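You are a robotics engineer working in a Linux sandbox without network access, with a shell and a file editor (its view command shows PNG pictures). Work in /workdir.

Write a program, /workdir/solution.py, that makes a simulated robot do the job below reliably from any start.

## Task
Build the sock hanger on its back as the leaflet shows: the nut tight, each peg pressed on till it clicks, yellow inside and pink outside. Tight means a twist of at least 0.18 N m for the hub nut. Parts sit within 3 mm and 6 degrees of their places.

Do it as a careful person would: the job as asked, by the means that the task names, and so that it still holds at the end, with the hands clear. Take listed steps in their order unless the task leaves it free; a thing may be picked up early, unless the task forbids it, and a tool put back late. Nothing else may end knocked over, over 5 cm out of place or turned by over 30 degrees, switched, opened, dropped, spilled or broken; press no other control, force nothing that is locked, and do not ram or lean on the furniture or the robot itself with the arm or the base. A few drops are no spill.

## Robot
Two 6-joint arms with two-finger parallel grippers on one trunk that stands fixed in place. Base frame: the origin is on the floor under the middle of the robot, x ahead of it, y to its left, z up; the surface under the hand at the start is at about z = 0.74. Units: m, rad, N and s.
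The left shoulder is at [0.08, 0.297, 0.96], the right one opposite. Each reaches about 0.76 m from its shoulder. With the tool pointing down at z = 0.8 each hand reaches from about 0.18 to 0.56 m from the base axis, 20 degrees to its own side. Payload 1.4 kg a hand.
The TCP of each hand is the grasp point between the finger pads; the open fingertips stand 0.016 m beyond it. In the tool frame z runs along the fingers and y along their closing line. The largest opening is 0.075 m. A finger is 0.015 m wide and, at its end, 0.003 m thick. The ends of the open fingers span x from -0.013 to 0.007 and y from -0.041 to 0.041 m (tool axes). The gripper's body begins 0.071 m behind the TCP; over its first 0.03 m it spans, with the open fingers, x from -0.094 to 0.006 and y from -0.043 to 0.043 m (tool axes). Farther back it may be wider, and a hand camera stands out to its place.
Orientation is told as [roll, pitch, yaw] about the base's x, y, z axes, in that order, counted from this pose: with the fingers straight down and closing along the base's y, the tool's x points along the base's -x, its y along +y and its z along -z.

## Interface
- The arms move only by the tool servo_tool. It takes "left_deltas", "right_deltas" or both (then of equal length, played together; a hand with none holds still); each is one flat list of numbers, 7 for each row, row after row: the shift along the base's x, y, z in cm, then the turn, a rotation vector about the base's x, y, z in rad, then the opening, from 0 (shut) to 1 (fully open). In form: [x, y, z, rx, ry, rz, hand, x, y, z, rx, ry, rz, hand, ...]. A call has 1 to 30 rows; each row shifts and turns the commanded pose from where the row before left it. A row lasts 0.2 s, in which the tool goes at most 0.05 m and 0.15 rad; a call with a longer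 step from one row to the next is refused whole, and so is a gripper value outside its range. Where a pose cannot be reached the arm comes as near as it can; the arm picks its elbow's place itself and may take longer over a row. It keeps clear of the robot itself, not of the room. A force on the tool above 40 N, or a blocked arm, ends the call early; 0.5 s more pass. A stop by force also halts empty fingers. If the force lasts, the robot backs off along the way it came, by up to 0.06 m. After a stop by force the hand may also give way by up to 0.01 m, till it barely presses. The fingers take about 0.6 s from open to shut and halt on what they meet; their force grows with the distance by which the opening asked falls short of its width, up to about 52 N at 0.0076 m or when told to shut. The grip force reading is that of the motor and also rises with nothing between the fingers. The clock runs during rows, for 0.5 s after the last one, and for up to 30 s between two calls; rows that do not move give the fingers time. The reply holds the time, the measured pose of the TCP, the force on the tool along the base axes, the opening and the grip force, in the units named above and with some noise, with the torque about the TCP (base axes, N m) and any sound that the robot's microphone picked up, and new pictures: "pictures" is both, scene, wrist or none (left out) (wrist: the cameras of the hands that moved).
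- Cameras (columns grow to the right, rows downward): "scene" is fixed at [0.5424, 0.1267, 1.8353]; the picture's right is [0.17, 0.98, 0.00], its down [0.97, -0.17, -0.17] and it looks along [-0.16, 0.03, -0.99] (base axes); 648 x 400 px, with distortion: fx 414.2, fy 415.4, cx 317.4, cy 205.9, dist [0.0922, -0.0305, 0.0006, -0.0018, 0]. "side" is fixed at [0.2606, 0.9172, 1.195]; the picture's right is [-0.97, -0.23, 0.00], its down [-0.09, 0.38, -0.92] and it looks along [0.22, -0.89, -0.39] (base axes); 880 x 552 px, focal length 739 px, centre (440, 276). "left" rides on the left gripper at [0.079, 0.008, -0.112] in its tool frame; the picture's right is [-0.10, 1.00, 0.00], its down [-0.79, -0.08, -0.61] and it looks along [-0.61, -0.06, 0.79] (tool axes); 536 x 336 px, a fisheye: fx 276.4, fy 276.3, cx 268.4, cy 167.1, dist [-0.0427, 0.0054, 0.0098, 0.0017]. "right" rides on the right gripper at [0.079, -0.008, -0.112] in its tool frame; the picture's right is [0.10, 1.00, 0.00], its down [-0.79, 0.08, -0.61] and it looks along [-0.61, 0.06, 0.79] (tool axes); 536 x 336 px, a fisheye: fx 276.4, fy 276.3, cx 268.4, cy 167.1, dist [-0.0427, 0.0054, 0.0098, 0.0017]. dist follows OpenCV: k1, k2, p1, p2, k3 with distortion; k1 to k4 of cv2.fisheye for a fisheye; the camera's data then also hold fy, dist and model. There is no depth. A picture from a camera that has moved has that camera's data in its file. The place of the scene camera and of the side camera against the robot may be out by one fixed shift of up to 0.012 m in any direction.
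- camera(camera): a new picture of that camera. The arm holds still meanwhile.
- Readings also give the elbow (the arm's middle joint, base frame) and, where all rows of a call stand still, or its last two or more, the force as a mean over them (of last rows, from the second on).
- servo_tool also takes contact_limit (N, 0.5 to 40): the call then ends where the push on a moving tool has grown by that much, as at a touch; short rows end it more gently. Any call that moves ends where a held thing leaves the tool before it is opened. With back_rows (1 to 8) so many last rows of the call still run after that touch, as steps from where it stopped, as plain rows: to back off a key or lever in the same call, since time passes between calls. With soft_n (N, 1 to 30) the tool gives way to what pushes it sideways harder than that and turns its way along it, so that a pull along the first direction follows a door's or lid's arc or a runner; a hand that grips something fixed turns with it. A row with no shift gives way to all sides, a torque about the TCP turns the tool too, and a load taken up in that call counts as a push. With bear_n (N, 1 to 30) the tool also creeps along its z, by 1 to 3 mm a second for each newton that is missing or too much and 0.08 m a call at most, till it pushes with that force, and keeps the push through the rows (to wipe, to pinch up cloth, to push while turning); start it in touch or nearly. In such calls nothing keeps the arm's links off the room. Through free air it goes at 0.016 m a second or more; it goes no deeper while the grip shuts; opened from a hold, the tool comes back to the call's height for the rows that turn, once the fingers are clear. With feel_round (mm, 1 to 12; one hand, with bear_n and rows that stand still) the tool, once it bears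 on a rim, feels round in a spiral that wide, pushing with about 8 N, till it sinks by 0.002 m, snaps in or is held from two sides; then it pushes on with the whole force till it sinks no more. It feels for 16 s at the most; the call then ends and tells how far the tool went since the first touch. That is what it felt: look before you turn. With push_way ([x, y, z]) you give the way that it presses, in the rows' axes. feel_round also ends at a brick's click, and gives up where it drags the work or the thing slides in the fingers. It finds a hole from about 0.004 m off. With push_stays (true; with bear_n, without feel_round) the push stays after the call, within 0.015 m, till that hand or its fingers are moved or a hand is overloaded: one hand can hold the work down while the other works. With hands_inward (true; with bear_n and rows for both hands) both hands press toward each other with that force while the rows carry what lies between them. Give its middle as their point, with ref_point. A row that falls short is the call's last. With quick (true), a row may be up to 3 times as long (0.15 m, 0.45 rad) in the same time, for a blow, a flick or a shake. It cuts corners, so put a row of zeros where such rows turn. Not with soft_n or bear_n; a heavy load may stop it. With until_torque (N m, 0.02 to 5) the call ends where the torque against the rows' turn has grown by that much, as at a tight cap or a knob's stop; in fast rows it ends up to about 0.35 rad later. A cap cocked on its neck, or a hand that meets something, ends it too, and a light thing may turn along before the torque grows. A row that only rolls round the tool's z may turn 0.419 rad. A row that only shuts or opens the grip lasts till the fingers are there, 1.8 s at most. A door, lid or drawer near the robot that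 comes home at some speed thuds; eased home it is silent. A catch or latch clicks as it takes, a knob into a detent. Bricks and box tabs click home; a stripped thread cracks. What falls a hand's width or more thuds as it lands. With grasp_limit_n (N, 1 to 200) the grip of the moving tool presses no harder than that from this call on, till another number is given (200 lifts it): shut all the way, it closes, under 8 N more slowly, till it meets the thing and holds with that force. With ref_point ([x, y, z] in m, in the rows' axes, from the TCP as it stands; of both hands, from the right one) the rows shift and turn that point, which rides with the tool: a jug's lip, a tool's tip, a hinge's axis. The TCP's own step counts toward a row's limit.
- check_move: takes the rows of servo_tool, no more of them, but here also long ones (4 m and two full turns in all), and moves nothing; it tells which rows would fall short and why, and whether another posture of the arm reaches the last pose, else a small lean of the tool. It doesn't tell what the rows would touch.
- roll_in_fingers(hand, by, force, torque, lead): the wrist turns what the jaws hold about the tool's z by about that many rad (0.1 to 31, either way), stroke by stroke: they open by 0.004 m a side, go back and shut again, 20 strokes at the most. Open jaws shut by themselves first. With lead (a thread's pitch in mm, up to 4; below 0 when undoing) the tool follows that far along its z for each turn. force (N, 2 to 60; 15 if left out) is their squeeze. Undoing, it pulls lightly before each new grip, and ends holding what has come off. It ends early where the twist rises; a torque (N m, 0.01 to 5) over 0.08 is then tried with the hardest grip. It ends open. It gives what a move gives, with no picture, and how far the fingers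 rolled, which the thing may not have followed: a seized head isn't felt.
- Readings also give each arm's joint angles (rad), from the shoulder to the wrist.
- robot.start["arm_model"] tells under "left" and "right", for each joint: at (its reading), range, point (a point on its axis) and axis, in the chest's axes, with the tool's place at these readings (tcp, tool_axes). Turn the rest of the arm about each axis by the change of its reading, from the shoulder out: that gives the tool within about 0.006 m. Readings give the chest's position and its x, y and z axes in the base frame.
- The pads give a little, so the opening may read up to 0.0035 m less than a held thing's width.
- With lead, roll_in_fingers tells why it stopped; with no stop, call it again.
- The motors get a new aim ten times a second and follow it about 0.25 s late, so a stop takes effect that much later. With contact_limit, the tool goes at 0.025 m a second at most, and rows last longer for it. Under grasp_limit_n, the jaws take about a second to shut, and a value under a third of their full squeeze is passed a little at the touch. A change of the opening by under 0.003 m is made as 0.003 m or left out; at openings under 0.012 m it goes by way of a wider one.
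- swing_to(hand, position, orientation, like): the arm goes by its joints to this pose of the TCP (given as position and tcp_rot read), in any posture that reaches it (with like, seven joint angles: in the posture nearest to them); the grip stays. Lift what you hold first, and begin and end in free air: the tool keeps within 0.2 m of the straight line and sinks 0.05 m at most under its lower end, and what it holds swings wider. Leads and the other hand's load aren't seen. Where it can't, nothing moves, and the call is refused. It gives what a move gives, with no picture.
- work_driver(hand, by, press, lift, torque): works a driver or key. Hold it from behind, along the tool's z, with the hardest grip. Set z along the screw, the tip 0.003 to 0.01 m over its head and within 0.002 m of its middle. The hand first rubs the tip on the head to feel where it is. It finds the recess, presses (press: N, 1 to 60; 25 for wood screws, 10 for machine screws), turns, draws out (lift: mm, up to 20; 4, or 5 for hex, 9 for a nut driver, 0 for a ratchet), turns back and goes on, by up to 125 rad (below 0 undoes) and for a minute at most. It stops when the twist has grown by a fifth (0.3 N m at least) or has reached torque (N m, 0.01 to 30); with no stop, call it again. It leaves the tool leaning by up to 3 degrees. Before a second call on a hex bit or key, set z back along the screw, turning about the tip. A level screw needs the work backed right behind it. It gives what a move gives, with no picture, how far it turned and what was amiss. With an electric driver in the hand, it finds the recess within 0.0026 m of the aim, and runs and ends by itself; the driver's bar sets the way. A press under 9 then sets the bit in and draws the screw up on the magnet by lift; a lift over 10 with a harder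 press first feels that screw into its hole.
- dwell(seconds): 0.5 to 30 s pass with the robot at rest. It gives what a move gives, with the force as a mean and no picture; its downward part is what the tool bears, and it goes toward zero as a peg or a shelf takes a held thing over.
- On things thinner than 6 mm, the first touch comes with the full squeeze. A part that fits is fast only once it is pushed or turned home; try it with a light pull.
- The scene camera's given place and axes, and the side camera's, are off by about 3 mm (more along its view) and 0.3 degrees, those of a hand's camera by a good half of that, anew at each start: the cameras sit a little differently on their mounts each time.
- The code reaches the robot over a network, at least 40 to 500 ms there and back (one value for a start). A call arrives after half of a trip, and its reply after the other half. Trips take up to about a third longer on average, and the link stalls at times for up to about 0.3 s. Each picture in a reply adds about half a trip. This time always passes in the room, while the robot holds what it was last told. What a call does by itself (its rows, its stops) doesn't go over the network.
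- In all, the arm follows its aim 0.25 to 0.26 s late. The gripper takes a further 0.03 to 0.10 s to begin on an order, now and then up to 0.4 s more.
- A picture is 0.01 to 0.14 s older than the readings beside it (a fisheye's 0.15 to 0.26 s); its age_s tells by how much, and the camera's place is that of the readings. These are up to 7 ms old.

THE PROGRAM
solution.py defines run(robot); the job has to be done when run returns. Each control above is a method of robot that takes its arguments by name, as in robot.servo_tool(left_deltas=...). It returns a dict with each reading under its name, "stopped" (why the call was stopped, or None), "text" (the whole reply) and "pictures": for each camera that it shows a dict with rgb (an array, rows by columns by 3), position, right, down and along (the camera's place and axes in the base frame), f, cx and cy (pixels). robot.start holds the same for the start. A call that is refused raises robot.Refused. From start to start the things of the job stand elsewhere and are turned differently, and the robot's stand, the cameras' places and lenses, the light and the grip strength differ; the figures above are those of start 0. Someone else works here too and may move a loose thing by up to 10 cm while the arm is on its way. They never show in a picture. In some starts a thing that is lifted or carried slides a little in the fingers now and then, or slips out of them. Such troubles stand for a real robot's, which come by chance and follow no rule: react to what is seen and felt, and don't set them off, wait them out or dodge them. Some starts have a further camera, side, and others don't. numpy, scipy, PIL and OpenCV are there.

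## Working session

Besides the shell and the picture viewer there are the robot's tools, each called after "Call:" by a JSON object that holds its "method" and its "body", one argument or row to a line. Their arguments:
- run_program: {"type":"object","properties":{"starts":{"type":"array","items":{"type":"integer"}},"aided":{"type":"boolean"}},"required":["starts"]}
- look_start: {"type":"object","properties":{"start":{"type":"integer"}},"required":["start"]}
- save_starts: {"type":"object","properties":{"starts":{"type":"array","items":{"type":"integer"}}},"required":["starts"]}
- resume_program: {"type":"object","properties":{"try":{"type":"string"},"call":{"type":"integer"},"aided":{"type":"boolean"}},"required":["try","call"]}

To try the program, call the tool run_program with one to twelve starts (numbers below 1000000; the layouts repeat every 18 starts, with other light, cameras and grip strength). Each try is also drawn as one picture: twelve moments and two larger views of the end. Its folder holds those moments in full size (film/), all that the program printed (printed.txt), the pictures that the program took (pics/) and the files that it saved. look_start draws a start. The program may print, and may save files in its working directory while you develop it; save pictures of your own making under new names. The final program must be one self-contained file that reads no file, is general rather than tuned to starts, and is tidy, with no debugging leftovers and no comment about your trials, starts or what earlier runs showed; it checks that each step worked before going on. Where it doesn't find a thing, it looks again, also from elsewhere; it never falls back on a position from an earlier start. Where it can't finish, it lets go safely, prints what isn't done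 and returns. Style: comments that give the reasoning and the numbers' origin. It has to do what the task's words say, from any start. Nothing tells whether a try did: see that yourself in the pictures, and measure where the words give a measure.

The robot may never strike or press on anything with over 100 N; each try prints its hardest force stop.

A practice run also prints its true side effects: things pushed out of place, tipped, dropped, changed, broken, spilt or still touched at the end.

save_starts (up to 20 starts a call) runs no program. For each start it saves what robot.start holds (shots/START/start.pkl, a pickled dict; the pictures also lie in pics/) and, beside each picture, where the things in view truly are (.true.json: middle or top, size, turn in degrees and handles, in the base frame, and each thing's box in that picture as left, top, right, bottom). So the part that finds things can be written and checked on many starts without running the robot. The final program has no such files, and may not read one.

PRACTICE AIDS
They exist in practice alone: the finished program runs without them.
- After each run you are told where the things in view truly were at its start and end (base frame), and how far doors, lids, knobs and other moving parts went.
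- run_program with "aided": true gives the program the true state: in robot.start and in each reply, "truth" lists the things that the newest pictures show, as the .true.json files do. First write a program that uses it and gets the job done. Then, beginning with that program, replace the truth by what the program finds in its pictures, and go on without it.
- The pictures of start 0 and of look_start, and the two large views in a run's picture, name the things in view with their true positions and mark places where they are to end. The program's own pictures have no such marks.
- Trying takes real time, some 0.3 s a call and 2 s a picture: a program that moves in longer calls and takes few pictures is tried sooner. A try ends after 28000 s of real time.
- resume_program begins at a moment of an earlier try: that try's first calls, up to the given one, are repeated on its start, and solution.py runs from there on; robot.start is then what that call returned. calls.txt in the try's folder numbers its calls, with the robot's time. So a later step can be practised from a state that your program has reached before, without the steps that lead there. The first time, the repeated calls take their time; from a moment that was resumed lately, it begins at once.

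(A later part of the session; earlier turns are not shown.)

Call:
{"method": "run_program", "body": {
  "starts": [108,109,111,112,114,115,117,120,121,122,124,125]
}}

```text
start 108: the program ran to its end; ended at 1362 s after 839 calls; force stops 0; side effects: none; picture: runs/031_start108/film.png
truly, at the start (base frame, m): hanger hub middle [0.435, 0.118, 0.766], turned -95.0 degrees; hanger arm middle [0.343, 0.228, 0.759], turned 167.0 degrees; hanger arm middle [0.424, 0.275, 0.759], turned 0.0 degrees; hanger arm middle [0.402, -0.036, 0.759], turned 103.0 degrees; hanger arm middle [0.424, -0.125, 0.759], turned 0.0 degrees; hanger hook middle [0.556, -0.16, 0.755], turned 73.0 degrees; clamp disc middle [0.647, 0.386, 0.746], turned -11.0 degrees; hub nut middle [0.544, 0.386, 0.754], turned -84.0 degrees; yellow hanger peg middle [0.42, 0.385, 0.78], turned -90.0 degrees; yellow hanger peg middle [0.48, 0.445, 0.78], turned -90.0 degrees; yellow hanger peg middle [0.42, -0.185, 0.78], turned -90.0 degrees; yellow hanger peg middle [0.48, -0.245, 0.78], turned -90.0 degrees; pink hanger peg middle [0.48, 0.385, 0.78], turned -90.0 degrees; pink hanger peg middle [0.42, 0.445, 0.78], turned -90.0 degrees; pink hanger peg middle [0.48, -0.185, 0.78], turned -90.0 degrees; pink hanger peg middle [0.42, -0.245, 0.78], turned -90.0 degrees
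truly, at the end (base frame, m): hanger hub middle [0.446, 0.04, 0.767], turned 91.0 degrees; hanger arm middle [0.511, -0.024, 0.759], turned -45.0 degrees; hanger arm middle [0.382, -0.025, 0.759], turned -135.0 degrees; hanger arm middle [0.511, 0.105, 0.759], turned 45.0 degrees; hanger arm middle [0.381, 0.103, 0.759], turned 135.0 degrees; hanger hook middle [0.375, 0.037, 0.755], turned -176.0 degrees; clamp disc middle [0.447, 0.04, 0.769], turned 119.0 degrees; hub nut middle [0.446, 0.04, 0.783], turned -60.0 degrees; yellow hanger peg middle [0.514, -0.026, 0.797], turned -45.0 degrees; yellow hanger peg middle [0.38, -0.027, 0.797], turned 45.0 degrees; yellow hanger peg middle [0.513, 0.107, 0.797], turned 45.0 degrees; yellow hanger peg middle [0.378, 0.106, 0.797], turned 135.0 degrees; pink hanger peg middle [0.554, -0.066, 0.797], turned 135.0 degrees; pink hanger peg middle [0.553, 0.147, 0.797], turned 44.0 degrees; pink hanger peg middle [0.34, -0.067, 0.797], turned -135.0 degrees; pink hanger peg middle [0.338, 0.145, 0.797], turned 136.0 degrees
The sock hanger is built.

start 109: the program ran to its end; ended at 1571 s after 914 calls; force stops 0; side effects: none; picture: runs/031_start109/film.png
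truly, at the start (base frame, m): hanger hub middle [0.356, -0.074, 0.766], turned -155.0 degrees; hanger arm middle [0.424, 0.125, 0.759], turned 0.0 degrees; hanger arm middle [0.424, 0.075, 0.759], turned 0.0 degrees; hanger arm middle [0.374, -0.231, 0.759], turned -13.0 degrees; hanger arm middle [0.379, -0.289, 0.759], turned -176.0 degrees; hanger hook middle [0.543, -0.258, 0.755], turned -40.0 degrees; clamp disc middle [0.555, 0.115, 0.753], turned -90.0 degrees; hub nut middle [0.528, 0.308, 0.754], turned -123.0 degrees; yellow hanger peg middle [0.42, 0.185, 0.78], turned -90.0 degrees; yellow hanger peg middle [0.48, 0.245, 0.78], turned -90.0 degrees; yellow hanger peg middle [0.42, -0.385, 0.78], turned -90.0 degrees; yellow hanger peg middle [0.48, -0.445, 0.78], turned -90.0 degrees; pink hanger peg middle [0.48, 0.185, 0.78], turned -90.0 degrees; pink hanger peg middle [0.42, 0.245, 0.78], turned -90.0 degrees; pink hanger peg middle [0.48, -0.385, 0.78], turned -90.0 degrees; pink hanger peg middle [0.42, -0.445, 0.78], turned -90.0 degrees
truly, at the end (base frame, m): hanger hub middle [0.447, -0.078, 0.767], turned -180.0 degrees; hanger arm middle [0.382, -0.142, 0.759], turned -137.0 degrees; hanger arm middle [0.384, -0.012, 0.759], turned 133.0 degrees; hanger arm middle [0.511, -0.144, 0.759], turned -47.0 degrees; hanger arm middle [0.513, -0.014, 0.759], turned 44.0 degrees; hanger hook middle [0.449, -0.15, 0.755], turned -87.0 degrees; clamp disc middle [0.447, -0.078, 0.769], turned 41.0 degrees; hub nut middle [0.447, -0.078, 0.783], turned -6.0 degrees; yellow hanger peg middle [0.513, -0.146, 0.796], turned 133.0 degrees; yellow hanger peg middle [0.379, -0.144, 0.797], turned 43.0 degrees; yellow hanger peg middle [0.515, -0.012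, 0.797], turned 44.0 degrees; yellow hanger peg middle [0.382, -0.009, 0.796], turned 133.0 degrees; pink hanger peg middle [0.344, 0.032, 0.796], turned -47.0 degrees; pink hanger peg middle [0.339, -0.183, 0.797], turned 43.0 degrees; pink hanger peg middle [0.556, 0.027, 0.797], turned 43.0 degrees; pink hanger peg middle [0.552, -0.187, 0.797], turned -46.0 degrees
The sock hanger is built.

start 111: the program ran to its end; ended at 1260 s after 761 calls; force stops 0; side effects: none; picture: runs/031_start111/film.png
truly, at the start (base frame, m): hanger hub middle [0.256, 0.032, 0.766], turned 57.0 degrees; hanger arm middle [0.324, 0.225, 0.759], turned 0.0 degrees; hanger arm middle [0.324, 0.175, 0.759], turned 0.0 degrees; hanger arm middle [0.286, -0.169, 0.759], turned 26.0 degrees; hanger arm middle [0.324, -0.225, 0.759], turned 0.0 degrees; hanger hook middle [0.438, -0.159, 0.755], turned 17.0 degrees; clamp disc middle [0.455, 0.215, 0.753], turned -90.0 degrees; hub nut middle [0.31, 0.427, 0.747], turned -176.0 degrees; yellow hanger peg middle [0.32, 0.285, 0.78], turned -90.0 degrees; yellow hanger peg middle [0.38, 0.345, 0.78], turned -90.0 degrees; yellow hanger peg middle [0.32, -0.285, 0.78], turned -90.0 degrees; yellow hanger peg middle [0.38, -0.345, 0.78], turned -90.0 degrees; pink hanger peg middle [0.38, 0.285, 0.78], turned -90.0 degrees; pink hanger peg middle [0.32, 0.345, 0.78], turned -90.0 degrees; pink hanger peg middle [0.38, -0.285, 0.78], turned -90.0 degrees; pink hanger peg middle [0.32, -0.345, 0.78], turned -90.0 degrees
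truly, at the end (base frame, m): hanger hub middle [0.346, 0.012, 0.767], turned -89.0 degrees; hanger arm middle [0.41, 0.077, 0.759], turned 45.0 degrees; hanger arm middle [0.282, -0.052, 0.759], turned -136.0 degrees; hanger arm middle [0.281, 0.076, 0.759], turned 135.0 degrees; hanger arm middle [0.411, -0.051, 0.759], turned -44.0 degrees; hanger hook middle [0.417, 0.015, 0.755], turned 4.0 degrees; clamp disc middle [0.346, 0.011, 0.769], turned 64.0 degrees; hub nut middle [0.346, 0.012, 0.783], turned 33.0 degrees; yellow hanger peg middle [0.413, 0.08, 0.797], turned -135.0 degrees; yellow hanger peg middle [0.278, 0.078, 0.797], turned 135.0 degrees; yellow hanger peg middle [0.279, -0.055, 0.797], turned 44.0 degrees; yellow hanger peg middle [0.414, -0.054, 0.797], turned -44.0 degrees; pink hanger peg middle [0.453, 0.119, 0.797], turned -134.0 degrees; pink hanger peg middle [0.238, 0.118, 0.797], turned 135.0 degrees; pink hanger peg middle [0.454, -0.093, 0.797], turned -44.0 degrees; pink hanger peg middle [0.239, -0.094, 0.797], turned 44.0 degrees
The sock hanger is built.

start 112: the program ran to its end; ended at 1608 s after 944 calls; force stops 0; side effects: none; picture: runs/031_start112/film.png
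truly, at the start (base frame, m): hanger hub middle [0.564, -0.06, 0.766], turned -119.0 degrees; hanger arm middle [0.356, 0.156, 0.746], turned -85.0 degrees; hanger arm middle [0.474, 0.175, 0.759], turned 0.0 degrees; hanger arm middle [0.453, -0.2, 0.759], turned 10.0 degrees; hanger arm middle [0.551, -0.147, 0.759], turned -1.0 degrees; hanger hook middle [0.605, -0.245, 0.755], turned -90.0 degrees; clamp disc middle [0.687, 0.292, 0.75], turned 166.0 degrees; hub nut middle [0.465, 0.417, 0.751], turned 29.0 degrees; yellow hanger peg middle [0.47, 0.285, 0.78], turned -90.0 degrees; yellow hanger peg middle [0.53, 0.345, 0.78], turned -90.0 degrees; yellow hanger peg middle [0.47, -0.285, 0.78], turned -90.0 degrees; yellow hanger peg middle [0.53, -0.345, 0.78], turned -90.0 degrees; pink hanger peg middle [0.53, 0.285, 0.78], turned -90.0 degrees; pink hanger peg middle [0.47, 0.345, 0.78], turned -90.0 degrees; pink hanger peg middle [0.53, -0.285, 0.78], turned -90.0 degrees; pink hanger peg middle [0.47, -0.345, 0.78], turned -90.0 degrees
truly, at the end (base frame, m): hanger hub middle [0.495, 0.104, 0.767], turned 1.0 degrees; hanger arm middle [0.432, 0.169, 0.759], turned 133.0 degrees; hanger arm middle [0.56, 0.039, 0.759], turned -45.0 degrees; hanger arm middle [0.43, 0.04, 0.759], turned -137.0 degrees; hanger arm middle [0.56, 0.168, 0.759], turned 44.0 degrees; hanger hook middle [0.493, 0.175, 0.755], turned 94.0 degrees; clamp disc middle [0.495, 0.104, 0.769], turned -44.0 degrees; hub nut middle [0.495, 0.104, 0.783], turned 41.0 degrees; yellow hanger peg middle [0.427, 0.038, 0.797], turned 43.0 degrees; yellow hanger peg middle [0.563, 0.037, 0.796], turned -46.0 degrees; yellow hanger peg middle [0.429, 0.172, 0.796], turned -47.0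 degrees; yellow hanger peg middle [0.562, 0.171, 0.797], turned -136.0 degrees; pink hanger peg middle [0.391, 0.212, 0.796], turned -47.0 degrees; pink hanger peg middle [0.602, -0.003, 0.797], turned 135.0 degrees; pink hanger peg middle [0.386, 0.0, 0.797], turned 43.0 degrees; pink hanger peg middle [0.602, 0.21, 0.797], turned -135.0 degrees
The sock hanger is built.

start 114: the program ran to its end; ended at 1446 s after 732 calls; force stops 0; side effects: none; picture: runs/031_start114/film.png
truly, at the start (base frame, m): hanger hub middle [0.459, -0.022, 0.766], turned 50.0 degrees; hanger arm middle [0.334, 0.277, 0.759], turned 21.0 degrees; hanger arm middle [0.374, 0.225, 0.759], turned 0.0 degrees; hanger arm middle [0.305, -0.144, 0.759], turned 172.0 degrees; hanger arm middle [0.286, 0.14, 0.759], turned 165.0 degrees; hanger hook middle [0.505, -0.195, 0.755], turned -90.0 degrees; clamp disc middle [0.505, 0.265, 0.753], turned -90.0 degrees; hub nut middle [0.539, 0.421, 0.754], turned 176.0 degrees; yellow hanger peg middle [0.37, 0.335, 0.78], turned -90.0 degrees; yellow hanger peg middle [0.43, 0.395, 0.78], turned -90.0 degrees; yellow hanger peg middle [0.37, -0.235, 0.78], turned -90.0 degrees; yellow hanger peg middle [0.43, -0.295, 0.78], turned -90.0 degrees; pink hanger peg middle [0.43, 0.335, 0.78], turned -90.0 degrees; pink hanger peg middle [0.37, 0.395, 0.78], turned -90.0 degrees; pink hanger peg middle [0.43, -0.235, 0.78], turned -90.0 degrees; pink hanger peg middle [0.37, -0.295, 0.78], turned -90.0 degrees
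truly, at the end (base frame, m): hanger hub middle [0.415, 0.024, 0.767], turned 5.0 degrees; hanger arm middle [0.475, 0.092, 0.759], turned 49.0 degrees; hanger arm middle [0.356, -0.045, 0.759], turned -132.0 degrees; hanger arm middle [0.346, 0.083, 0.759], turned 138.0 degrees; hanger arm middle [0.484, -0.036, 0.759], turned -42.0 degrees; hanger hook middle [0.407, 0.095, 0.755], turned 98.0 degrees; clamp disc middle [0.416, 0.023, 0.769], turned -116.0 degrees; hub nut middle [0.415, 0.023, 0.783], turned -106.0 degrees; yellow hanger peg middle [0.344, 0.085, 0.797], turned 139.0 degrees; yellow hanger peg middle [0.477, 0.095, 0.797], turned -131.0 degrees; yellow hanger peg middle [0.353, -0.048, 0.796], turned 49.0 degrees; yellow hanger peg middle [0.487, -0.039, 0.797], turned -43.0 degrees; pink hanger peg middle [0.514, 0.137, 0.797], turned -130.0 degrees; pink hanger peg middle [0.302, 0.123, 0.797], turned 138.0 degrees; pink hanger peg middle [0.529, -0.076, 0.797], turned -43.0 degrees; pink hanger peg middle [0.316, -0.09, 0.797], turned -131.0 degrees
The sock hanger is built.

start 115: the program ran to its end; ended at 1558 s after 923 calls; force stops 0; side effects: none; picture: runs/031_start115/film.png
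truly, at the start (base frame, m): hanger hub middle [0.541, -0.127, 0.766], turned 98.0 degrees; hanger arm middle [0.361, 0.134, 0.759], turned -171.0 degrees; hanger arm middle [0.424, 0.075, 0.759], turned 0.0 degrees; hanger arm middle [0.335, -0.117, 0.759], turned 96.0 degrees; hanger arm middle [0.424, -0.325, 0.759], turned 0.0 degrees; hanger hook middle [0.555, -0.345, 0.755], turned -90.0 degrees; clamp disc middle [0.555, 0.115, 0.753], turned -90.0 degrees; hub nut middle [0.549, 0.193, 0.754], turned 135.0 degrees; yellow hanger peg middle [0.42, 0.185, 0.78], turned -90.0 degrees; yellow hanger peg middle [0.48, 0.245, 0.78], turned -90.0 degrees; yellow hanger peg middle [0.42, -0.385, 0.78], turned -90.0 degrees; yellow hanger peg middle [0.48, -0.445, 0.78], turned -90.0 degrees; pink hanger peg middle [0.48, 0.185, 0.78], turned -90.0 degrees; pink hanger peg middle [0.42, 0.245, 0.78], turned -90.0 degrees; pink hanger peg middle [0.48, -0.385, 0.78], turned -90.0 degrees; pink hanger peg middle [0.42, -0.445, 0.78], turned -90.0 degrees
truly, at the end (base frame, m): hanger hub middle [0.446, -0.14, 0.767], turned 180.0 degrees; hanger arm middle [0.512, -0.077, 0.759], turned 42.0 degrees; hanger arm middle [0.382, -0.204, 0.759], turned -135.0 degrees; hanger arm middle [0.508, -0.206, 0.759], turned -47.0 degrees; hanger arm middle [0.381, -0.075, 0.759], turned 136.0 degrees; hanger hook middle [0.448, -0.212, 0.755], turned -87.0 degrees; clamp disc middle [0.446, -0.139, 0.769], turned 76.0 degrees; hub nut middle [0.446, -0.14, 0.783], turned 122.0 degrees; yellow hanger peg middle [0.511, -0.208, 0.797], turned 133.0 degrees; yellow hanger peg middle [0.379, -0.206, 0.797], turned 45.0 degrees; yellow hanger peg middle [0.515, -0.075,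 0.797], turned 43.0 degrees; yellow hanger peg middle [0.378, -0.073, 0.797], turned 136.0 degrees; pink hanger peg middle [0.338, -0.034, 0.796], turned -44.0 degrees; pink hanger peg middle [0.339, -0.246, 0.797], turned 45.0 degrees; pink hanger peg middle [0.556, -0.037, 0.797], turned 41.0 degrees; pink hanger peg middle [0.549, -0.249, 0.797], turned -47.0 degrees
The sock hanger is built.

start 117: the program ran to its end; ended at 1442 s after 749 calls; force stops 0; side effects: none; picture: runs/031_start117/film.png
truly, at the start (base frame, m): hanger hub middle [0.429, 0.088, 0.766], turned 2.0 degrees; hanger arm middle [0.225, -0.01, 0.759], turned -123.0 degrees; hanger arm middle [0.324, 0.175, 0.759], turned 0.0 degrees; hanger arm middle [0.271, -0.166, 0.759], turned -5.0 degrees; hanger arm middle [0.307, -0.246, 0.759], turned -178.0 degrees; hanger hook middle [0.455, -0.245, 0.755], turned -90.0 degrees; clamp disc middle [0.452, 0.239, 0.753], turned -178.0 degrees; hub nut middle [0.261, 0.303, 0.754], turned -2.0 degrees; yellow hanger peg middle [0.32, 0.285, 0.78], turned -90.0 degrees; yellow hanger peg middle [0.38, 0.345, 0.78], turned -90.0 degrees; yellow hanger peg middle [0.32, -0.285, 0.78], turned -90.0 degrees; yellow hanger peg middle [0.38, -0.345, 0.78], turned -90.0 degrees; pink hanger peg middle [0.38, 0.285, 0.78], turned -90.0 degrees; pink hanger peg middle [0.32, 0.345, 0.78], turned -90.0 degrees; pink hanger peg middle [0.38, -0.285, 0.78], turned -90.0 degrees; pink hanger peg middle [0.32, -0.345, 0.78], turned -90.0 degrees
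truly, at the end (base frame, m): hanger hub middle [0.377, -0.025, 0.767], turned 4.0 degrees; hanger arm middle [0.437, 0.043, 0.759], turned 48.0 degrees; hanger arm middle [0.445, -0.085, 0.759], turned -42.0 degrees; hanger arm middle [0.308, 0.036, 0.759], turned 138.0 degrees; hanger arm middle [0.316, -0.094, 0.759], turned -132.0 degrees; hanger hook middle [0.371, 0.046, 0.755], turned 95.0 degrees; clamp disc middle [0.376, -0.026, 0.769], turned 135.0 degrees; hub nut middle [0.377, -0.025, 0.783], turned 19.0 degrees; yellow hanger peg middle [0.439, 0.046, 0.797], turned -132.0 degrees; yellow hanger peg middle [0.306, 0.038, 0.796], turned 137.0 degrees; yellow hanger peg middle [0.447, -0.088, 0.796], turned -41.0 degrees; yellow hanger peg middle [0.314, -0.096, 0.797], turned 48.0 degrees; pink hanger peg middle [0.477, 0.088, 0.797], turned -131.0 degrees; pink hanger peg middle [0.264, 0.076, 0.797], turned 136.0 degrees; pink hanger peg middle [0.489, -0.125, 0.797], turned -42.0 degrees; pink hanger peg middle [0.277, -0.138, 0.797], turned 48.0 degrees
The sock hanger is built.

start 120: the program ran to its end; ended at 1560 s after 868 calls; force stops 0; side effects: none; picture: runs/031_start120/film.png
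truly, at the start (base frame, m): hanger hub middle [0.504, 0.146, 0.766], turned -170.0 degrees; hanger arm middle [0.424, 0.275, 0.759], turned 0.0 degrees; hanger arm middle [0.424, 0.225, 0.759], turned 0.0 degrees; hanger arm middle [0.33, 0.124, 0.759], turned 27.0 degrees; hanger arm middle [0.427, -0.177, 0.759], turned -22.0 degrees; hanger hook middle [0.555, -0.195, 0.755], turned -90.0 degrees; clamp disc middle [0.555, 0.265, 0.753], turned -90.0 degrees; hub nut middle [0.49, 0.469, 0.75], turned 93.0 degrees; yellow hanger peg middle [0.42, 0.335, 0.78], turned -90.0 degrees; yellow hanger peg middle [0.48, 0.395, 0.78], turned -90.0 degrees; yellow hanger peg middle [0.42, -0.235, 0.78], turned -90.0 degrees; yellow hanger peg middle [0.48, -0.295, 0.78], turned -90.0 degrees; pink hanger peg middle [0.48, 0.335, 0.78], turned -90.0 degrees; pink hanger peg middle [0.42, 0.395, 0.78], turned -90.0 degrees; pink hanger peg middle [0.48, -0.235, 0.78], turned -90.0 degrees; pink hanger peg middle [0.42, -0.295, 0.78], turned -90.0 degrees
truly, at the end (base frame, m): hanger hub middle [0.446, -0.032, 0.767], turned 90.0 degrees; hanger arm middle [0.509, -0.097, 0.759], turned -47.0 degrees; hanger arm middle [0.383, 0.035, 0.759], turned 133.0 degrees; hanger arm middle [0.379, -0.094, 0.759], turned -138.0 degrees; hanger arm middle [0.511, 0.033, 0.759], turned 45.0 degrees; hanger hook middle [0.374, -0.032, 0.755], turned -179.0 degrees; clamp disc middle [0.446, -0.031, 0.769], turned 127.0 degrees; hub nut middle [0.446, -0.032, 0.783], turned 152.0 degrees; yellow hanger peg middle [0.513, 0.035, 0.797], turned 45.0 degrees; yellow hanger peg middle [0.511, -0.1, 0.796], turned 133.0 degrees; yellow hanger peg middle [0.38, 0.038, 0.796], turned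 132.0 degrees; yellow hanger peg middle [0.377, -0.097, 0.797], turned -138.0 degrees; pink hanger peg middle [0.55, -0.141, 0.797], turned 134.0 degrees; pink hanger peg middle [0.553, 0.075, 0.797], turned 44.0 degrees; pink hanger peg middle [0.335, -0.134, 0.797], turned -138.0 degrees; pink hanger peg middle [0.343, 0.079, 0.796], turned 132.0 degrees
Trying again, since the teal hook is not clearly seen in the fingers.
The sock hanger is built.

start 121: the program ran to its end; ended at 1615 s after 870 calls; force stops 0; side effects: none; picture: runs/031_start121/film.png
truly, at the start (base frame, m): hanger hub middle [0.377, -0.159, 0.766], turned -108.0 degrees; hanger arm middle [0.227, 0.133, 0.759], turned -159.0 degrees; hanger arm middle [0.324, 0.075, 0.759], turned 0.0 degrees; hanger arm middle [0.291, -0.339, 0.759], turned -168.0 degrees; hanger arm middle [0.235, -0.124, 0.759], turned 166.0 degrees; hanger hook middle [0.455, -0.345, 0.755], turned -90.0 degrees; clamp disc middle [0.455, 0.115, 0.753], turned -90.0 degrees; hub nut middle [0.48, 0.298, 0.754], turned 81.0 degrees; yellow hanger peg middle [0.32, 0.185, 0.78], turned -90.0 degrees; yellow hanger peg middle [0.38, 0.245, 0.78], turned -90.0 degrees; yellow hanger peg middle [0.32, -0.385, 0.78], turned -90.0 degrees; yellow hanger peg middle [0.38, -0.445, 0.78], turned -90.0 degrees; pink hanger peg middle [0.38, 0.185, 0.78], turned -90.0 degrees; pink hanger peg middle [0.32, 0.245, 0.78], turned -90.0 degrees; pink hanger peg middle [0.38, -0.385, 0.78], turned -90.0 degrees; pink hanger peg middle [0.32, -0.445, 0.78], turned -90.0 degrees
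truly, at the end (base frame, m): hanger hub middle [0.354, -0.079, 0.767], turned 6.0 degrees; hanger arm middle [0.296, -0.149, 0.759], turned -130.0 degrees; hanger arm middle [0.425, -0.136, 0.759], turned -39.0 degrees; hanger arm middle [0.283, -0.022, 0.759], turned 141.0 degrees; hanger arm middle [0.412, -0.009, 0.759], turned 50.0 degrees; hanger hook middle [0.344, -0.008, 0.755], turned 100.0 degrees; clamp disc middle [0.354, -0.079, 0.769], turned -95.0 degrees; hub nut middle [0.354, -0.079, 0.783], turned -96.0 degrees; yellow hanger peg middle [0.28, -0.02, 0.796], turned -39.0 degrees; yellow hanger peg middle [0.414, -0.006, 0.797], turned -130.0 degrees; yellow hanger peg middle [0.294, -0.152, 0.797], turned 50.0 degrees; yellow hanger peg middle [0.428, -0.138, 0.796], turned -38.0 degrees; pink hanger peg middle [0.45, 0.037, 0.797], turned -129.0 degrees; pink hanger peg middle [0.236, 0.015, 0.797], turned -39.0 degrees; pink hanger peg middle [0.472, -0.174, 0.796], turned -38.0 degrees; pink hanger peg middle [0.257, -0.195, 0.797], turned -129.0 degrees
Trying again, since the fingers have come down on something.
Trying again, since the fingers have come down on something.
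Trying again, since the fingers have come down on something.
Trying again, since the yellow peg slipped out.
Trying again, since the pink peg slipped out.
Trying again, since the pink peg is not clearly seen.
Trying again, since the pink peg is not clearly seen.
Trying again, since the pink peg is not clearly seen.
The sock hanger is built.

start 122: the program ran to its end; ended at 1416 s after 758 calls; force stops 1, the hardest at 40 N; side effects: none; picture: runs/031_start122/film.png
truly, at the start (base frame, m): hanger hub middle [0.369, -0.054, 0.766], turned -176.0 degrees; hanger arm middle [0.374, 0.175, 0.759], turned 0.0 degrees; hanger arm middle [0.374, 0.125, 0.759], turned 0.0 degrees; hanger arm middle [0.452, -0.2, 0.759], turned 19.0 degrees; hanger arm middle [0.347, -0.279, 0.759], turned -4.0 degrees; hanger hook middle [0.505, -0.295, 0.755], turned -90.0 degrees; clamp disc middle [0.505, 0.165, 0.753], turned -90.0 degrees; hub nut middle [0.515, 0.252, 0.754], turned -170.0 degrees; yellow hanger peg middle [0.37, 0.235, 0.78], turned -90.0 degrees; yellow hanger peg middle [0.43, 0.295, 0.78], turned -90.0 degrees; yellow hanger peg middle [0.37, -0.335, 0.78], turned -90.0 degrees; yellow hanger peg middle [0.43, -0.395, 0.78], turned -90.0 degrees; pink hanger peg middle [0.43, 0.235, 0.78], turned -90.0 degrees; pink hanger peg middle [0.37, 0.295, 0.78], turned -90.0 degrees; pink hanger peg middle [0.43, -0.335, 0.78], turned -90.0 degrees; pink hanger peg middle [0.37, -0.395, 0.78], turned -90.0 degrees
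truly, at the end (base frame, m): hanger hub middle [0.4, -0.043, 0.767], turned 8.0 degrees; hanger arm middle [0.344, -0.114, 0.759], turned -129.0 degrees; hanger arm middle [0.456, 0.03, 0.759], turned 51.0 degrees; hanger arm middle [0.473, -0.097, 0.759], turned -37.0 degrees; hanger arm middle [0.327, 0.013, 0.759], turned 142.0 degrees; hanger hook middle [0.387, 0.028, 0.755], turned 102.0 degrees; clamp disc middle [0.4, -0.042, 0.769], turned 62.0 degrees; hub nut middle [0.4, -0.043, 0.783], turned 61.0 degrees; yellow hanger peg middle [0.324, 0.015, 0.796], turned -38.0 degrees; yellow hanger peg middle [0.458, 0.033, 0.797], turned -128.0 degrees; yellow hanger peg middle [0.476, -0.099, 0.796], turned -38.0 degrees; yellow hanger peg middle [0.342, -0.117, 0.797], turned -129.0 degrees; pink hanger peg middle [0.493, 0.076, 0.796], turned -128.0 degrees; pink hanger peg middle [0.28, 0.05, 0.796], turned 142.0 degrees; pink hanger peg middle [0.52, -0.134, 0.796], turned -37.0 degrees; pink hanger peg middle [0.307, -0.161, 0.797], turned -129.0 degrees
Trying again, since the right arm was stopped: stopped in row 1 (right hand): the force on the tool passed its limit at 40 N (the readings are from after the stop); the commanded pose is now the measured one.
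The sock hanger is built.

start 124: the program ran to its end; ended at 1457 s after 806 calls; force stops 0; side effects: none; picture: runs/031_start124/film.png
truly, at the start (base frame, m): hanger hub middle [0.248, 0.007, 0.766], turned 154.0 degrees; hanger arm middle [0.311, 0.273, 0.759], turned 0.0 degrees; hanger arm middle [0.311, 0.223, 0.759], turned 0.0 degrees; hanger arm middle [0.233, 0.119, 0.759], turned -28.0 degrees; hanger arm middle [0.308, -0.177, 0.759], turned 0.0 degrees; hanger hook middle [0.439, -0.198, 0.755], turned -90.0 degrees; clamp disc middle [0.442, 0.262, 0.753], turned -90.0 degrees; hub nut middle [0.446, 0.399, 0.754], turned -111.0 degrees; yellow hanger peg middle [0.307, 0.333, 0.78], turned -90.0 degrees; yellow hanger peg middle [0.368, 0.392, 0.78], turned -90.0 degrees; yellow hanger peg middle [0.304, -0.237, 0.78], turned -90.0 degrees; yellow hanger peg middle [0.363, -0.298, 0.78], turned -90.0 degrees; pink hanger peg middle [0.367, 0.332, 0.78], turned -90.0 degrees; pink hanger peg middle [0.308, 0.393, 0.78], turned -90.0 degrees; pink hanger peg middle [0.364, -0.238, 0.78], turned -90.0 degrees; pink hanger peg middle [0.303, -0.297, 0.78], turned -90.0 degrees
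truly, at the end (base frame, m): hanger hub middle [0.325, -0.034, 0.767], turned 0.0 degrees; hanger arm middle [0.391, 0.03, 0.759], turned 43.0 degrees; hanger arm middle [0.259, -0.097, 0.759], turned -137.0 degrees; hanger arm middle [0.262, 0.032, 0.759], turned 134.0 degrees; hanger arm middle [0.388, -0.1, 0.759], turned -47.0 degrees; hanger hook middle [0.323, 0.038, 0.755], turned 92.0 degrees; clamp disc middle [0.325, -0.033, 0.769], turned -143.0 degrees; hub nut middle [0.325, -0.034, 0.783], turned 68.0 degrees; yellow hanger peg middle [0.259, 0.034, 0.796], turned 133.0 degrees; yellow hanger peg middle [0.393, 0.032, 0.797], turned -137.0 degrees; yellow hanger peg middle [0.256, -0.099, 0.797], turned -137.0 degrees; yellow hanger peg middle [0.39, -0.103, 0.797], turned -47.0 degrees; pink hanger peg middle [0.434, 0.071, 0.797], turned -136.0 degrees; pink hanger peg middle [0.22, 0.075, 0.796], turned 134.0 degrees; pink hanger peg middle [0.428, -0.144, 0.797], turned -47.0 degrees; pink hanger peg middle [0.215, -0.137, 0.797], turned -137.0 degrees
The sock hanger is built.

start 125: the program ran to its end; ended at 1337 s after 723 calls; force stops 0; side effects: none; picture: runs/031_start125/film.png
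truly, at the start (base frame, m): hanger hub middle [0.467, -0.106, 0.766], turned 15.0 degrees; hanger arm middle [0.406, 0.172, 0.759], turned 1.0 degrees; hanger arm middle [0.407, 0.122, 0.759], turned 1.0 degrees; hanger arm middle [0.385, -0.186, 0.759], turned -4.0 degrees; hanger arm middle [0.342, -0.288, 0.759], turned -7.0 degrees; hanger hook middle [0.543, -0.296, 0.755], turned -89.0 degrees; clamp disc middle [0.537, 0.163, 0.753], turned -89.0 degrees; hub nut middle [0.512, 0.313, 0.754], turned -127.0 degrees; yellow hanger peg middle [0.401, 0.232, 0.78], turned -89.0 degrees; yellow hanger peg middle [0.46, 0.292, 0.78], turned -89.0 degrees; yellow hanger peg middle [0.409, -0.338, 0.78], turned -89.0 degrees; yellow hanger peg middle [0.47, -0.398, 0.78], turned -89.0 degrees; pink hanger peg middle [0.461, 0.232, 0.78], turned -89.0 degrees; pink hanger peg middle [0.4, 0.292, 0.78], turned -89.0 degrees; pink hanger peg middle [0.469, -0.338, 0.78], turned -89.0 degrees; pink hanger peg middle [0.41, -0.398, 0.78], turned -89.0 degrees
truly, at the end (base frame, m): hanger hub middle [0.431, -0.033, 0.767], turned 91.0 degrees; hanger arm middle [0.494, -0.098, 0.759], turned -47.0 degrees; hanger arm middle [0.367, 0.033, 0.759], turned 134.0 degrees; hanger arm middle [0.496, 0.031, 0.759], turned 43.0 degrees; hanger arm middle [0.366, -0.097, 0.759], turned -136.0 degrees; hanger hook middle [0.359, -0.036, 0.755], turned -177.0 degrees; clamp disc middle [0.431, -0.033, 0.769], turned -28.0 degrees; hub nut middle [0.431, -0.033, 0.783], turned 164.0 degrees; yellow hanger peg middle [0.364, -0.1, 0.797], turned 44.0 degrees; yellow hanger peg middle [0.365, 0.035, 0.797], turned -46.0 degrees; yellow hanger peg middle [0.497, -0.101,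 0.797], turned -46.0 degrees; yellow hanger peg middle [0.499, 0.033, 0.797], turned 44.0 degrees; pink hanger peg middle [0.326, 0.076, 0.797], turned -47.0 degrees; pink hanger peg middle [0.324, -0.139, 0.797], turned -136.0 degrees; pink hanger peg middle [0.54, 0.072, 0.797], turned 43.0 degrees; pink hanger peg middle [0.535, -0.142, 0.797], turned -47.0 degrees
The sock hanger is built.
```

View /workdir/runs/031_start121/film.png

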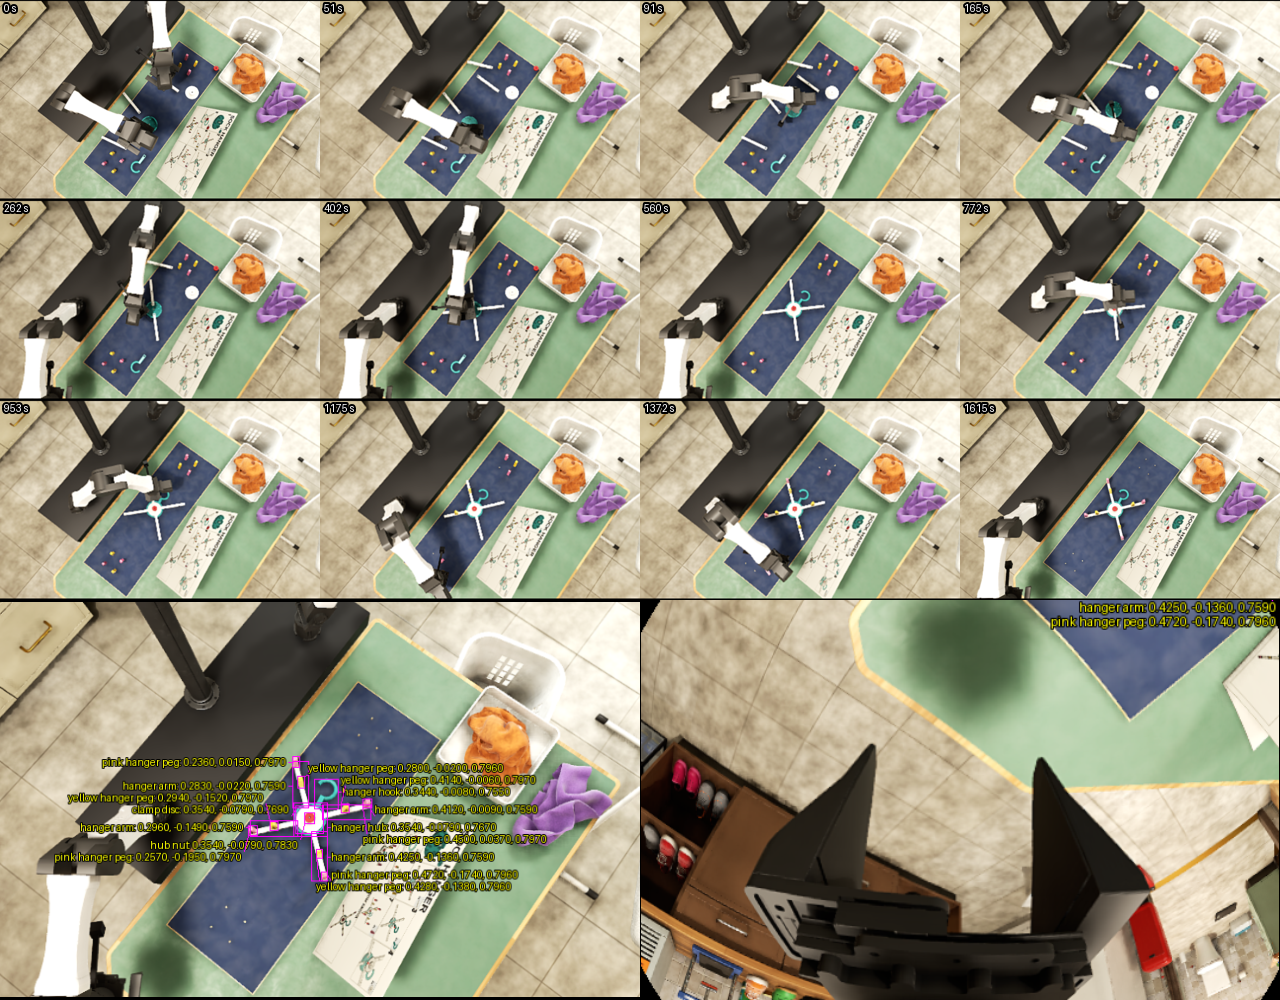

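```bash
cd /workdir/runs; grep -H MISHAP 031_*/trace.txt | cut -c1-140; for r in 031_*; do echo $r; grep -E "stroke|straighten" $r/trace.txt | tail -12 | cut -c1-150 | awk '/straighten/ || / True / || !/False None/' ; done | head -120
```

```text
031_start120/trace.txt:[216 t418] MISHAP the teal hook is not clearly seen in the fingers
031_start121/trace.txt:[106 t243] MISHAP the fingers have come down on something
031_start121/trace.txt:[141 t308] MISHAP the fingers have come down on something
031_start121/trace.txt:[151 t325] MISHAP the fingers have come down on something
031_start121/trace.txt:[547 t1079] MISHAP the yellow peg slipped out
031_start121/trace.txt:[733 t1372] MISHAP the pink peg slipped out
031_start121/trace.txt:[798 t1481] MISHAP the pink peg is not clearly seen
031_start121/trace.txt:[805 t1497] MISHAP the pink peg is not clearly seen
031_start121/trace.txt:[812 t1514] MISHAP the pink peg is not clearly seen
031_start122/trace.txt:[714 t1347] MISHAP the right arm was stopped: stopped in row 1 (right hand): the force on the tool passed its limit a
031_start108
[384 t675] stroke left 3.5 lean 9 False 3.352827751648369 z 0.0 None [3.7, 3.7, -0.2, 1.0, 3.2]
[393 t692] stroke left 3.5 lean 9 False 0.3285838041717819 z 0.1 None [3.7, 3.6, -0.4, 0.9, 3.6]
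[406 t716] stroke left 3.5 lean 9 True None z 0.4 None [3.7, 3.9, -0.9, 1.1, 3.9]
[418 t732] straighten white arm 3.7 -> -2.5
[430 t747] straighten white arm 3.8 -> -2.7
[441 t763] straighten white arm 1.0 -> -1.8
[450 t786] stroke left 3.5 lean 9 False 3.2592285607988343 z 0.0 None [-2.7, -2.9, -2.7, -1.4, 1.7]
[460 t802] stroke left 3.5 lean 9 False 0.23947405316438553 z 0.2 None [-2.6, -2.8, -2.9, -1.7, 2.0]
[476 t829] stroke left 3.5 lean 9 True None z 0.4 None [-2.2, -2.2, -2.5, -1.1, 2.8]
[486 t847] stroke left 3.5 lean 9 False 3.218254196224601 z 0.0 None [-2.0, -1.8, -2.1, -0.8, 2.4]
[495 t863] stroke left 3.5 lean 9 False 0.1973152471723616 z 0.2 None [-2.1, -2.0, -2.3, -1.1, 2.6]
031_start109
[417 t794] stroke right 3.5 lean 9 False 0.884178691511549 z 0.0 None [-2.0, 1.4, 3.2, 0.5, 3.8]
[429 t809] stroke right 3.5 lean 9 False 0.08268736691132639 z 0.1 None [-1.5, 1.7, 3.5, 0.9, 4.4]
[442 t836] stroke right 3.5 lean 9 True None z 0.6 None [-2.0, 1.3, 3.5, 0.9, 3.7]
[458 t857] straighten white arm 1.3 -> -1.1
[471 t882] straighten white arm 3.4 -> -1.9
[482 t902] straighten white arm -0.8 -> -1.5
[491 t924] stroke right 3.5 lean 9 False 3.228795910875734 z 0.0 None [-2.5, -1.4, -1.8, -1.6, 3.0]
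[503 t944] stroke right 3.5 lean 9 False 0.0728032476025684 z 0.0 None [-2.1, -1.7, -1.8, -1.6, 3.7]
031_start111
[375 t685] stroke left 3.5 lean 0 False 0.755281381211381 z 0.0 None [1.8, 3.5, 3.3, 2.8, 3.3]
[387 t699] stroke left 3.5 lean 0 False 0.21430651583954696 z 0.0 None [1.7, 3.2, 3.1, 2.6, 3.4]
[403 t726] stroke left 3.5 lean 0 True None z 0.4 None [2.0, 3.4, 3.0, 2.7, 3.7]
[414 t745] straighten white arm 2.0 -> -0.8
[426 t766] straighten white arm 3.4 -> -1.4
[437 t781] straighten white arm 2.9 -> -1.0
[452 t804] straighten white arm 2.5 -> -0.5
[462 t829] stroke left 3.5 lean 0 False 2.990063949530231 z 0.0 None [-2.1, -2.0, -1.4, -1.3, 1.5]
[470 t843] stroke left 3.5 lean 0 False 0.23346061344050217 z 0.0 None [-2.1, -1.5, -1.1, -0.8, 2.5]
031_start112
[474 t874] stroke left 3.5 lean 9 False 1.0755080436647726 z 0.0 None [1.3, 2.9, 3.5, 2.5, 3.6]
[483 t887] stroke left 3.5 lean 9 False 0.32104563898862915 z 0.0 None [1.6, 3.3, 4.0, 2.7, 4.1]
[495 t910] stroke left 3.5 lean 9 True None z 0.3 None [1.9, 3.8, 4.3, 3.1, 4.1]
[506 t931] straighten white arm 1.9 -> -0.5
[519 t954] straighten white arm 3.8 -> -1.4
[530 t969] straighten white arm 4.2 -> -2.7
[540 t982] straighten white arm 1.9 -> -1.6
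[559 t1022] stroke left 3.5 lean 9 False 0.2906416541958434 z 0.0 None [-1.8, -2.9, -2.6, -1.6, 2.6]
[569 t1034] stroke left 3.5 lean 9 False 0.30849279209332026 z 0.0 None [-0.3, -1.4, -1.3, -0.4, 3.9]
031_start114
[360 t789] stroke right 3.5 lean 9 False 0.8769311681381355 z 0.0 None [0.2, 1.6, -2.0, 3.4, 3.5]
[368 t801] stroke right 3.5 lean 9 False 0.13408216412542306 z 0.0 None [0.6, 2.1, -1.5, 3.8, 4.3]
[381 t829] stroke right 3.5 lean 9 True None z 0.2 None [0.4, 2.0, -1.6, 3.9, 3.4]
[395 t850] straighten white arm 2.0 -> -0.8
[408 t875] straighten white arm 5.3 -> -2.7
[430 t921] stroke left 3.5 lean 9 False 0.2889761921947598 z 0.0 None [-1.2, -2.9, -2.7, -2.5, 2.7]
[440 t935] stroke left 3.5 lean 9 False 0.3026751065553077 z 0.0 None [-0.9, -2.4, -2.2, -2.2, 3.2]
031_start115
[470 t859] stroke right 3.5 lean 0 True None z 0.6 None [3.4, 2.6, 3.0, 2.6, 2.7]
[486 t879] straighten white arm 3.4 -> -1.5
[498 t894] straighten white arm 2.5 -> -0.2
[511 t911] straighten white arm 3.0 -> -1.6
[522 t925] straighten white arm 2.4 -> -1.1
[542 t966] stroke right 3.5 lean 0 False 0.30014265446921073 z 0.1 None [-3.1, -1.4, -2.3, -1.1, 1.8]
[553 t980] stroke right 3.5 lean 0 False 0.32411613682121687 z 0.2 None [-3.1, -1.3, -2.3, -0.9, 1.9]
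[568 t1006] stroke right 3.5 lean 0 True None z 0.5 None [-2.8, -1.3, -2.2, -0.9, 1.7]
[588 t1042] stroke right 3.5 lean 0 False 0.2952500640781788 z 0.2 None [-3.2, -1.0, -3.0, -0.8, 1.9]
[597 t1054] stroke right 3.5 lean 0 False 0.30329048131249814 z 0.3 None [-2.8, -0.7, -2.7, -0.3, 2.2]
031_start117
[365 t785] stroke right 3.5 lean 0 False 0.432636342405589 z 0.0 None [2.4, 1.8, -0.0, 2.8, -0.1]
[377 t801] stroke right 3.5 lean 0 False 0.12171756149355617 z 0.0 None [2.7, 2.1, 0.1, 3.0, 0.6]
[389 t827] stroke right 3.5 lean 0 True None z 1.0 None [3.0, 2.0, 0.4, 3.2, 0.6]
[401 t848] straighten white arm 3.0 -> -1.1
[412 t871] straighten white arm 2.0 -> -0.5
[424 t897] straighten white arm 0.4 -> -1.3
[434 t913] straighten white arm 3.1 -> -0.2
[443 t935] stroke right 3.5 lean 0 False 3.0587207249609443 z 0.1 None [-1.5, -1.0, -1.6, -0.8, -0.1]
[453 t954] stroke right 3.5 lean 0 False 0.19789692927712843 z 0.0 None [-1.0, -0.9, -2.1, -0.8, -0.1]
031_start120
[443 t864] stroke right 3.5 lean 9 False 0.8298739969218671 z 0.0 None [1.6, 2.6, 2.3, 2.0, 1.9]
[452 t876] stroke right 3.5 lean 9 False 0.09583868004057927 z 0.0 None [1.8, 2.8, 2.4, 2.4, 2.2]
[466 t902] stroke right 3.5 lean 9 True None z 0.8 None [2.1, 3.1, 3.0, 3.0, 2.9]
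[478 t917] straighten white arm 2.1 -> -1.7
[489 t940] straighten white arm 3.0 -> -0.7
[502 t964] straighten white arm 3.0 -> -1.1
[513 t985] straighten white arm 4.0 -> -1.7
[524 t1015] stroke right 3.5 lean 9 False 3.0806326132657342 z 0.0 None [-1.5, -2.0, -1.9, -2.4, 0.7]
[537 t1035] stroke right 3.5 lean 9 False 0.2154406019067745 z 0.0 None [-1.7, -1.8, -2.1, -2.1, 1.0]
[550 t1061] stroke right 3.5 lean 9 True None z 0.7 None [-2.3, -2.0, -1.9, -1.6, 1.0]
[560 t1081] stroke right 3.5 lean 9 False 3.122101764399078 z 0.0 None [-1.6, -1.7, -1.9, -1.6, 0.8]
[569 t1098] stroke right 3.5 lean 9 False 0.07942762525296865 z 0.0 None [-1.6, -1.4, -2.0, -0.9, 1.2]
031_start121
[407 t825] stroke right 3.5 lean 9 False 0.31834499033720953 z 0.0 None [1.8, 2.9, 1.4, 2.6, 3.0]
[415 t840] stroke right 3.5 lean 9 False 1.1252421784899893 z 0.0 None [2.3, 3.1, 1.6, 2.8, 3.3]
[424 t852] stroke right 3.5 lean 9 False 0.1399798300846593 z 0.0 None [2.6, 3.4, 1.7, 3.1, 3.4]
[436 t877] stroke right 3.5 lean 9 True None z 0.5 None [1.5, 3.1, 1.2, 2.7, 2.6]
[448 t897] straighten white arm 1.5 -> -0.7
[458 t912] straighten white arm 3.1 -> -2.3
[469 t933] straighten white arm 1.2 -> -1.2
[481 t957] straighten white arm 3.2 -> -1.0
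[489 t980] stroke right 3.5 lean 0 False 2.896569261489629 z 0.0 None [-0.4, -1.9, -1.1, -1.2, 2.8]
[498 t997] stroke right 3.5 lean 0 False 0.06105690215924686 z 0.1 None [-0.5, -1.9, -1.2, -1.4, 2.8]
031_start122
[336 t699] stroke right 3.5 lean 0 False 2.4368067368887223 z 0.5 None [3.5, 3.0, 3.1, 3.2, 3.2]
[359 t748] stroke right 3.5 lean 0 False 1.2095464595813443 z 0.0 None [1.4, 3.4, 2.4, 0.9, 3.1]
[369 t762] stroke right 3.5 lean 0 False 0.08227207292046335 z 0.0 None [1.7, 3.8, 2.8, 1.5, 3.9]
[383 t790] stroke right 3.5 lean 0 True None z 0.7 None [1.5, 3.7, 3.1, 1.5, 3.4]
[396 t815] straighten white arm 1.5 -> -1.8
[408 t837] straighten white arm 3.7 -> -1.7
[422 t861] straighten white arm 3.0 -> -2.3
[433 t883] straighten white arm 1.9 -> -2.5
[444 t907] stroke right 3.5 lean 0 False 2.3719368937782352 z 0.3 None [-2.7, -3.2, -2.6, -2.8, 2.6]
[454 t927] stroke right 3.5 lean 0 False 0.9985992626420337 z 0.1 None [-2.1, -2.8, -2.5, -2.0, 2.6]
[462 t940] stroke right 3.5 lean 0 False 0.11041408528017294 z 0.0 None [-1.3, -2.0, -1.6, -1.0, 3.9]
031_start124
[387 t772] stroke right 3.5 lean 0 False 0.6957912415778751 z 0.0 None [2.8, 1.3, 3.1, 1.8, 1.5]
[397 t786] stroke right 3.5 lean 0 False 0.26468995837563214 z 0.0 None [3.3, 1.8, 3.6, 2.7, 2.5]
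[411 t814] stroke right 3.5 lean 0 True None z 0.8 None [3.0, 1.1, 3.3, 2.3, 2.0]
[424 t833] straighten white arm 3.0 -> -1.7
[435 t854] straighten white arm 1.1 -> -1.6
[445 t869] straighten white arm 3.2 -> -0.1
[456 t890] straighten white arm 2.3 -> -1.6
[465 t914] stroke right 3.5 lean 0 False 2.9826860094606866 z 0.0 None [-2.8, -1.9, -1.7, -2.7, 1.8]
[473 t930] stroke right 3.5 lean 0 False 0.19187223684837584 z 0.1 None [-1.6, -1.7, -1.4, -1.8, 2.3]
[486 t957] stroke right 3.5 lean 0 True None z 0.6 None [-1.8, -2.2, -1.6, -2.4, 2.1]
[495 t978] stroke right 3.5 lean 0 False 2.997231001319523 z 0.0 None [-2.4, -1.7, -1.9, -2.8, 1.9]
[506 t997] stroke right 3.5 lean 0 False 0.20980026037336263 z 0.1 None [-1.7, -1.4, -1.3, -2.2, 2.5]
031_start125
```

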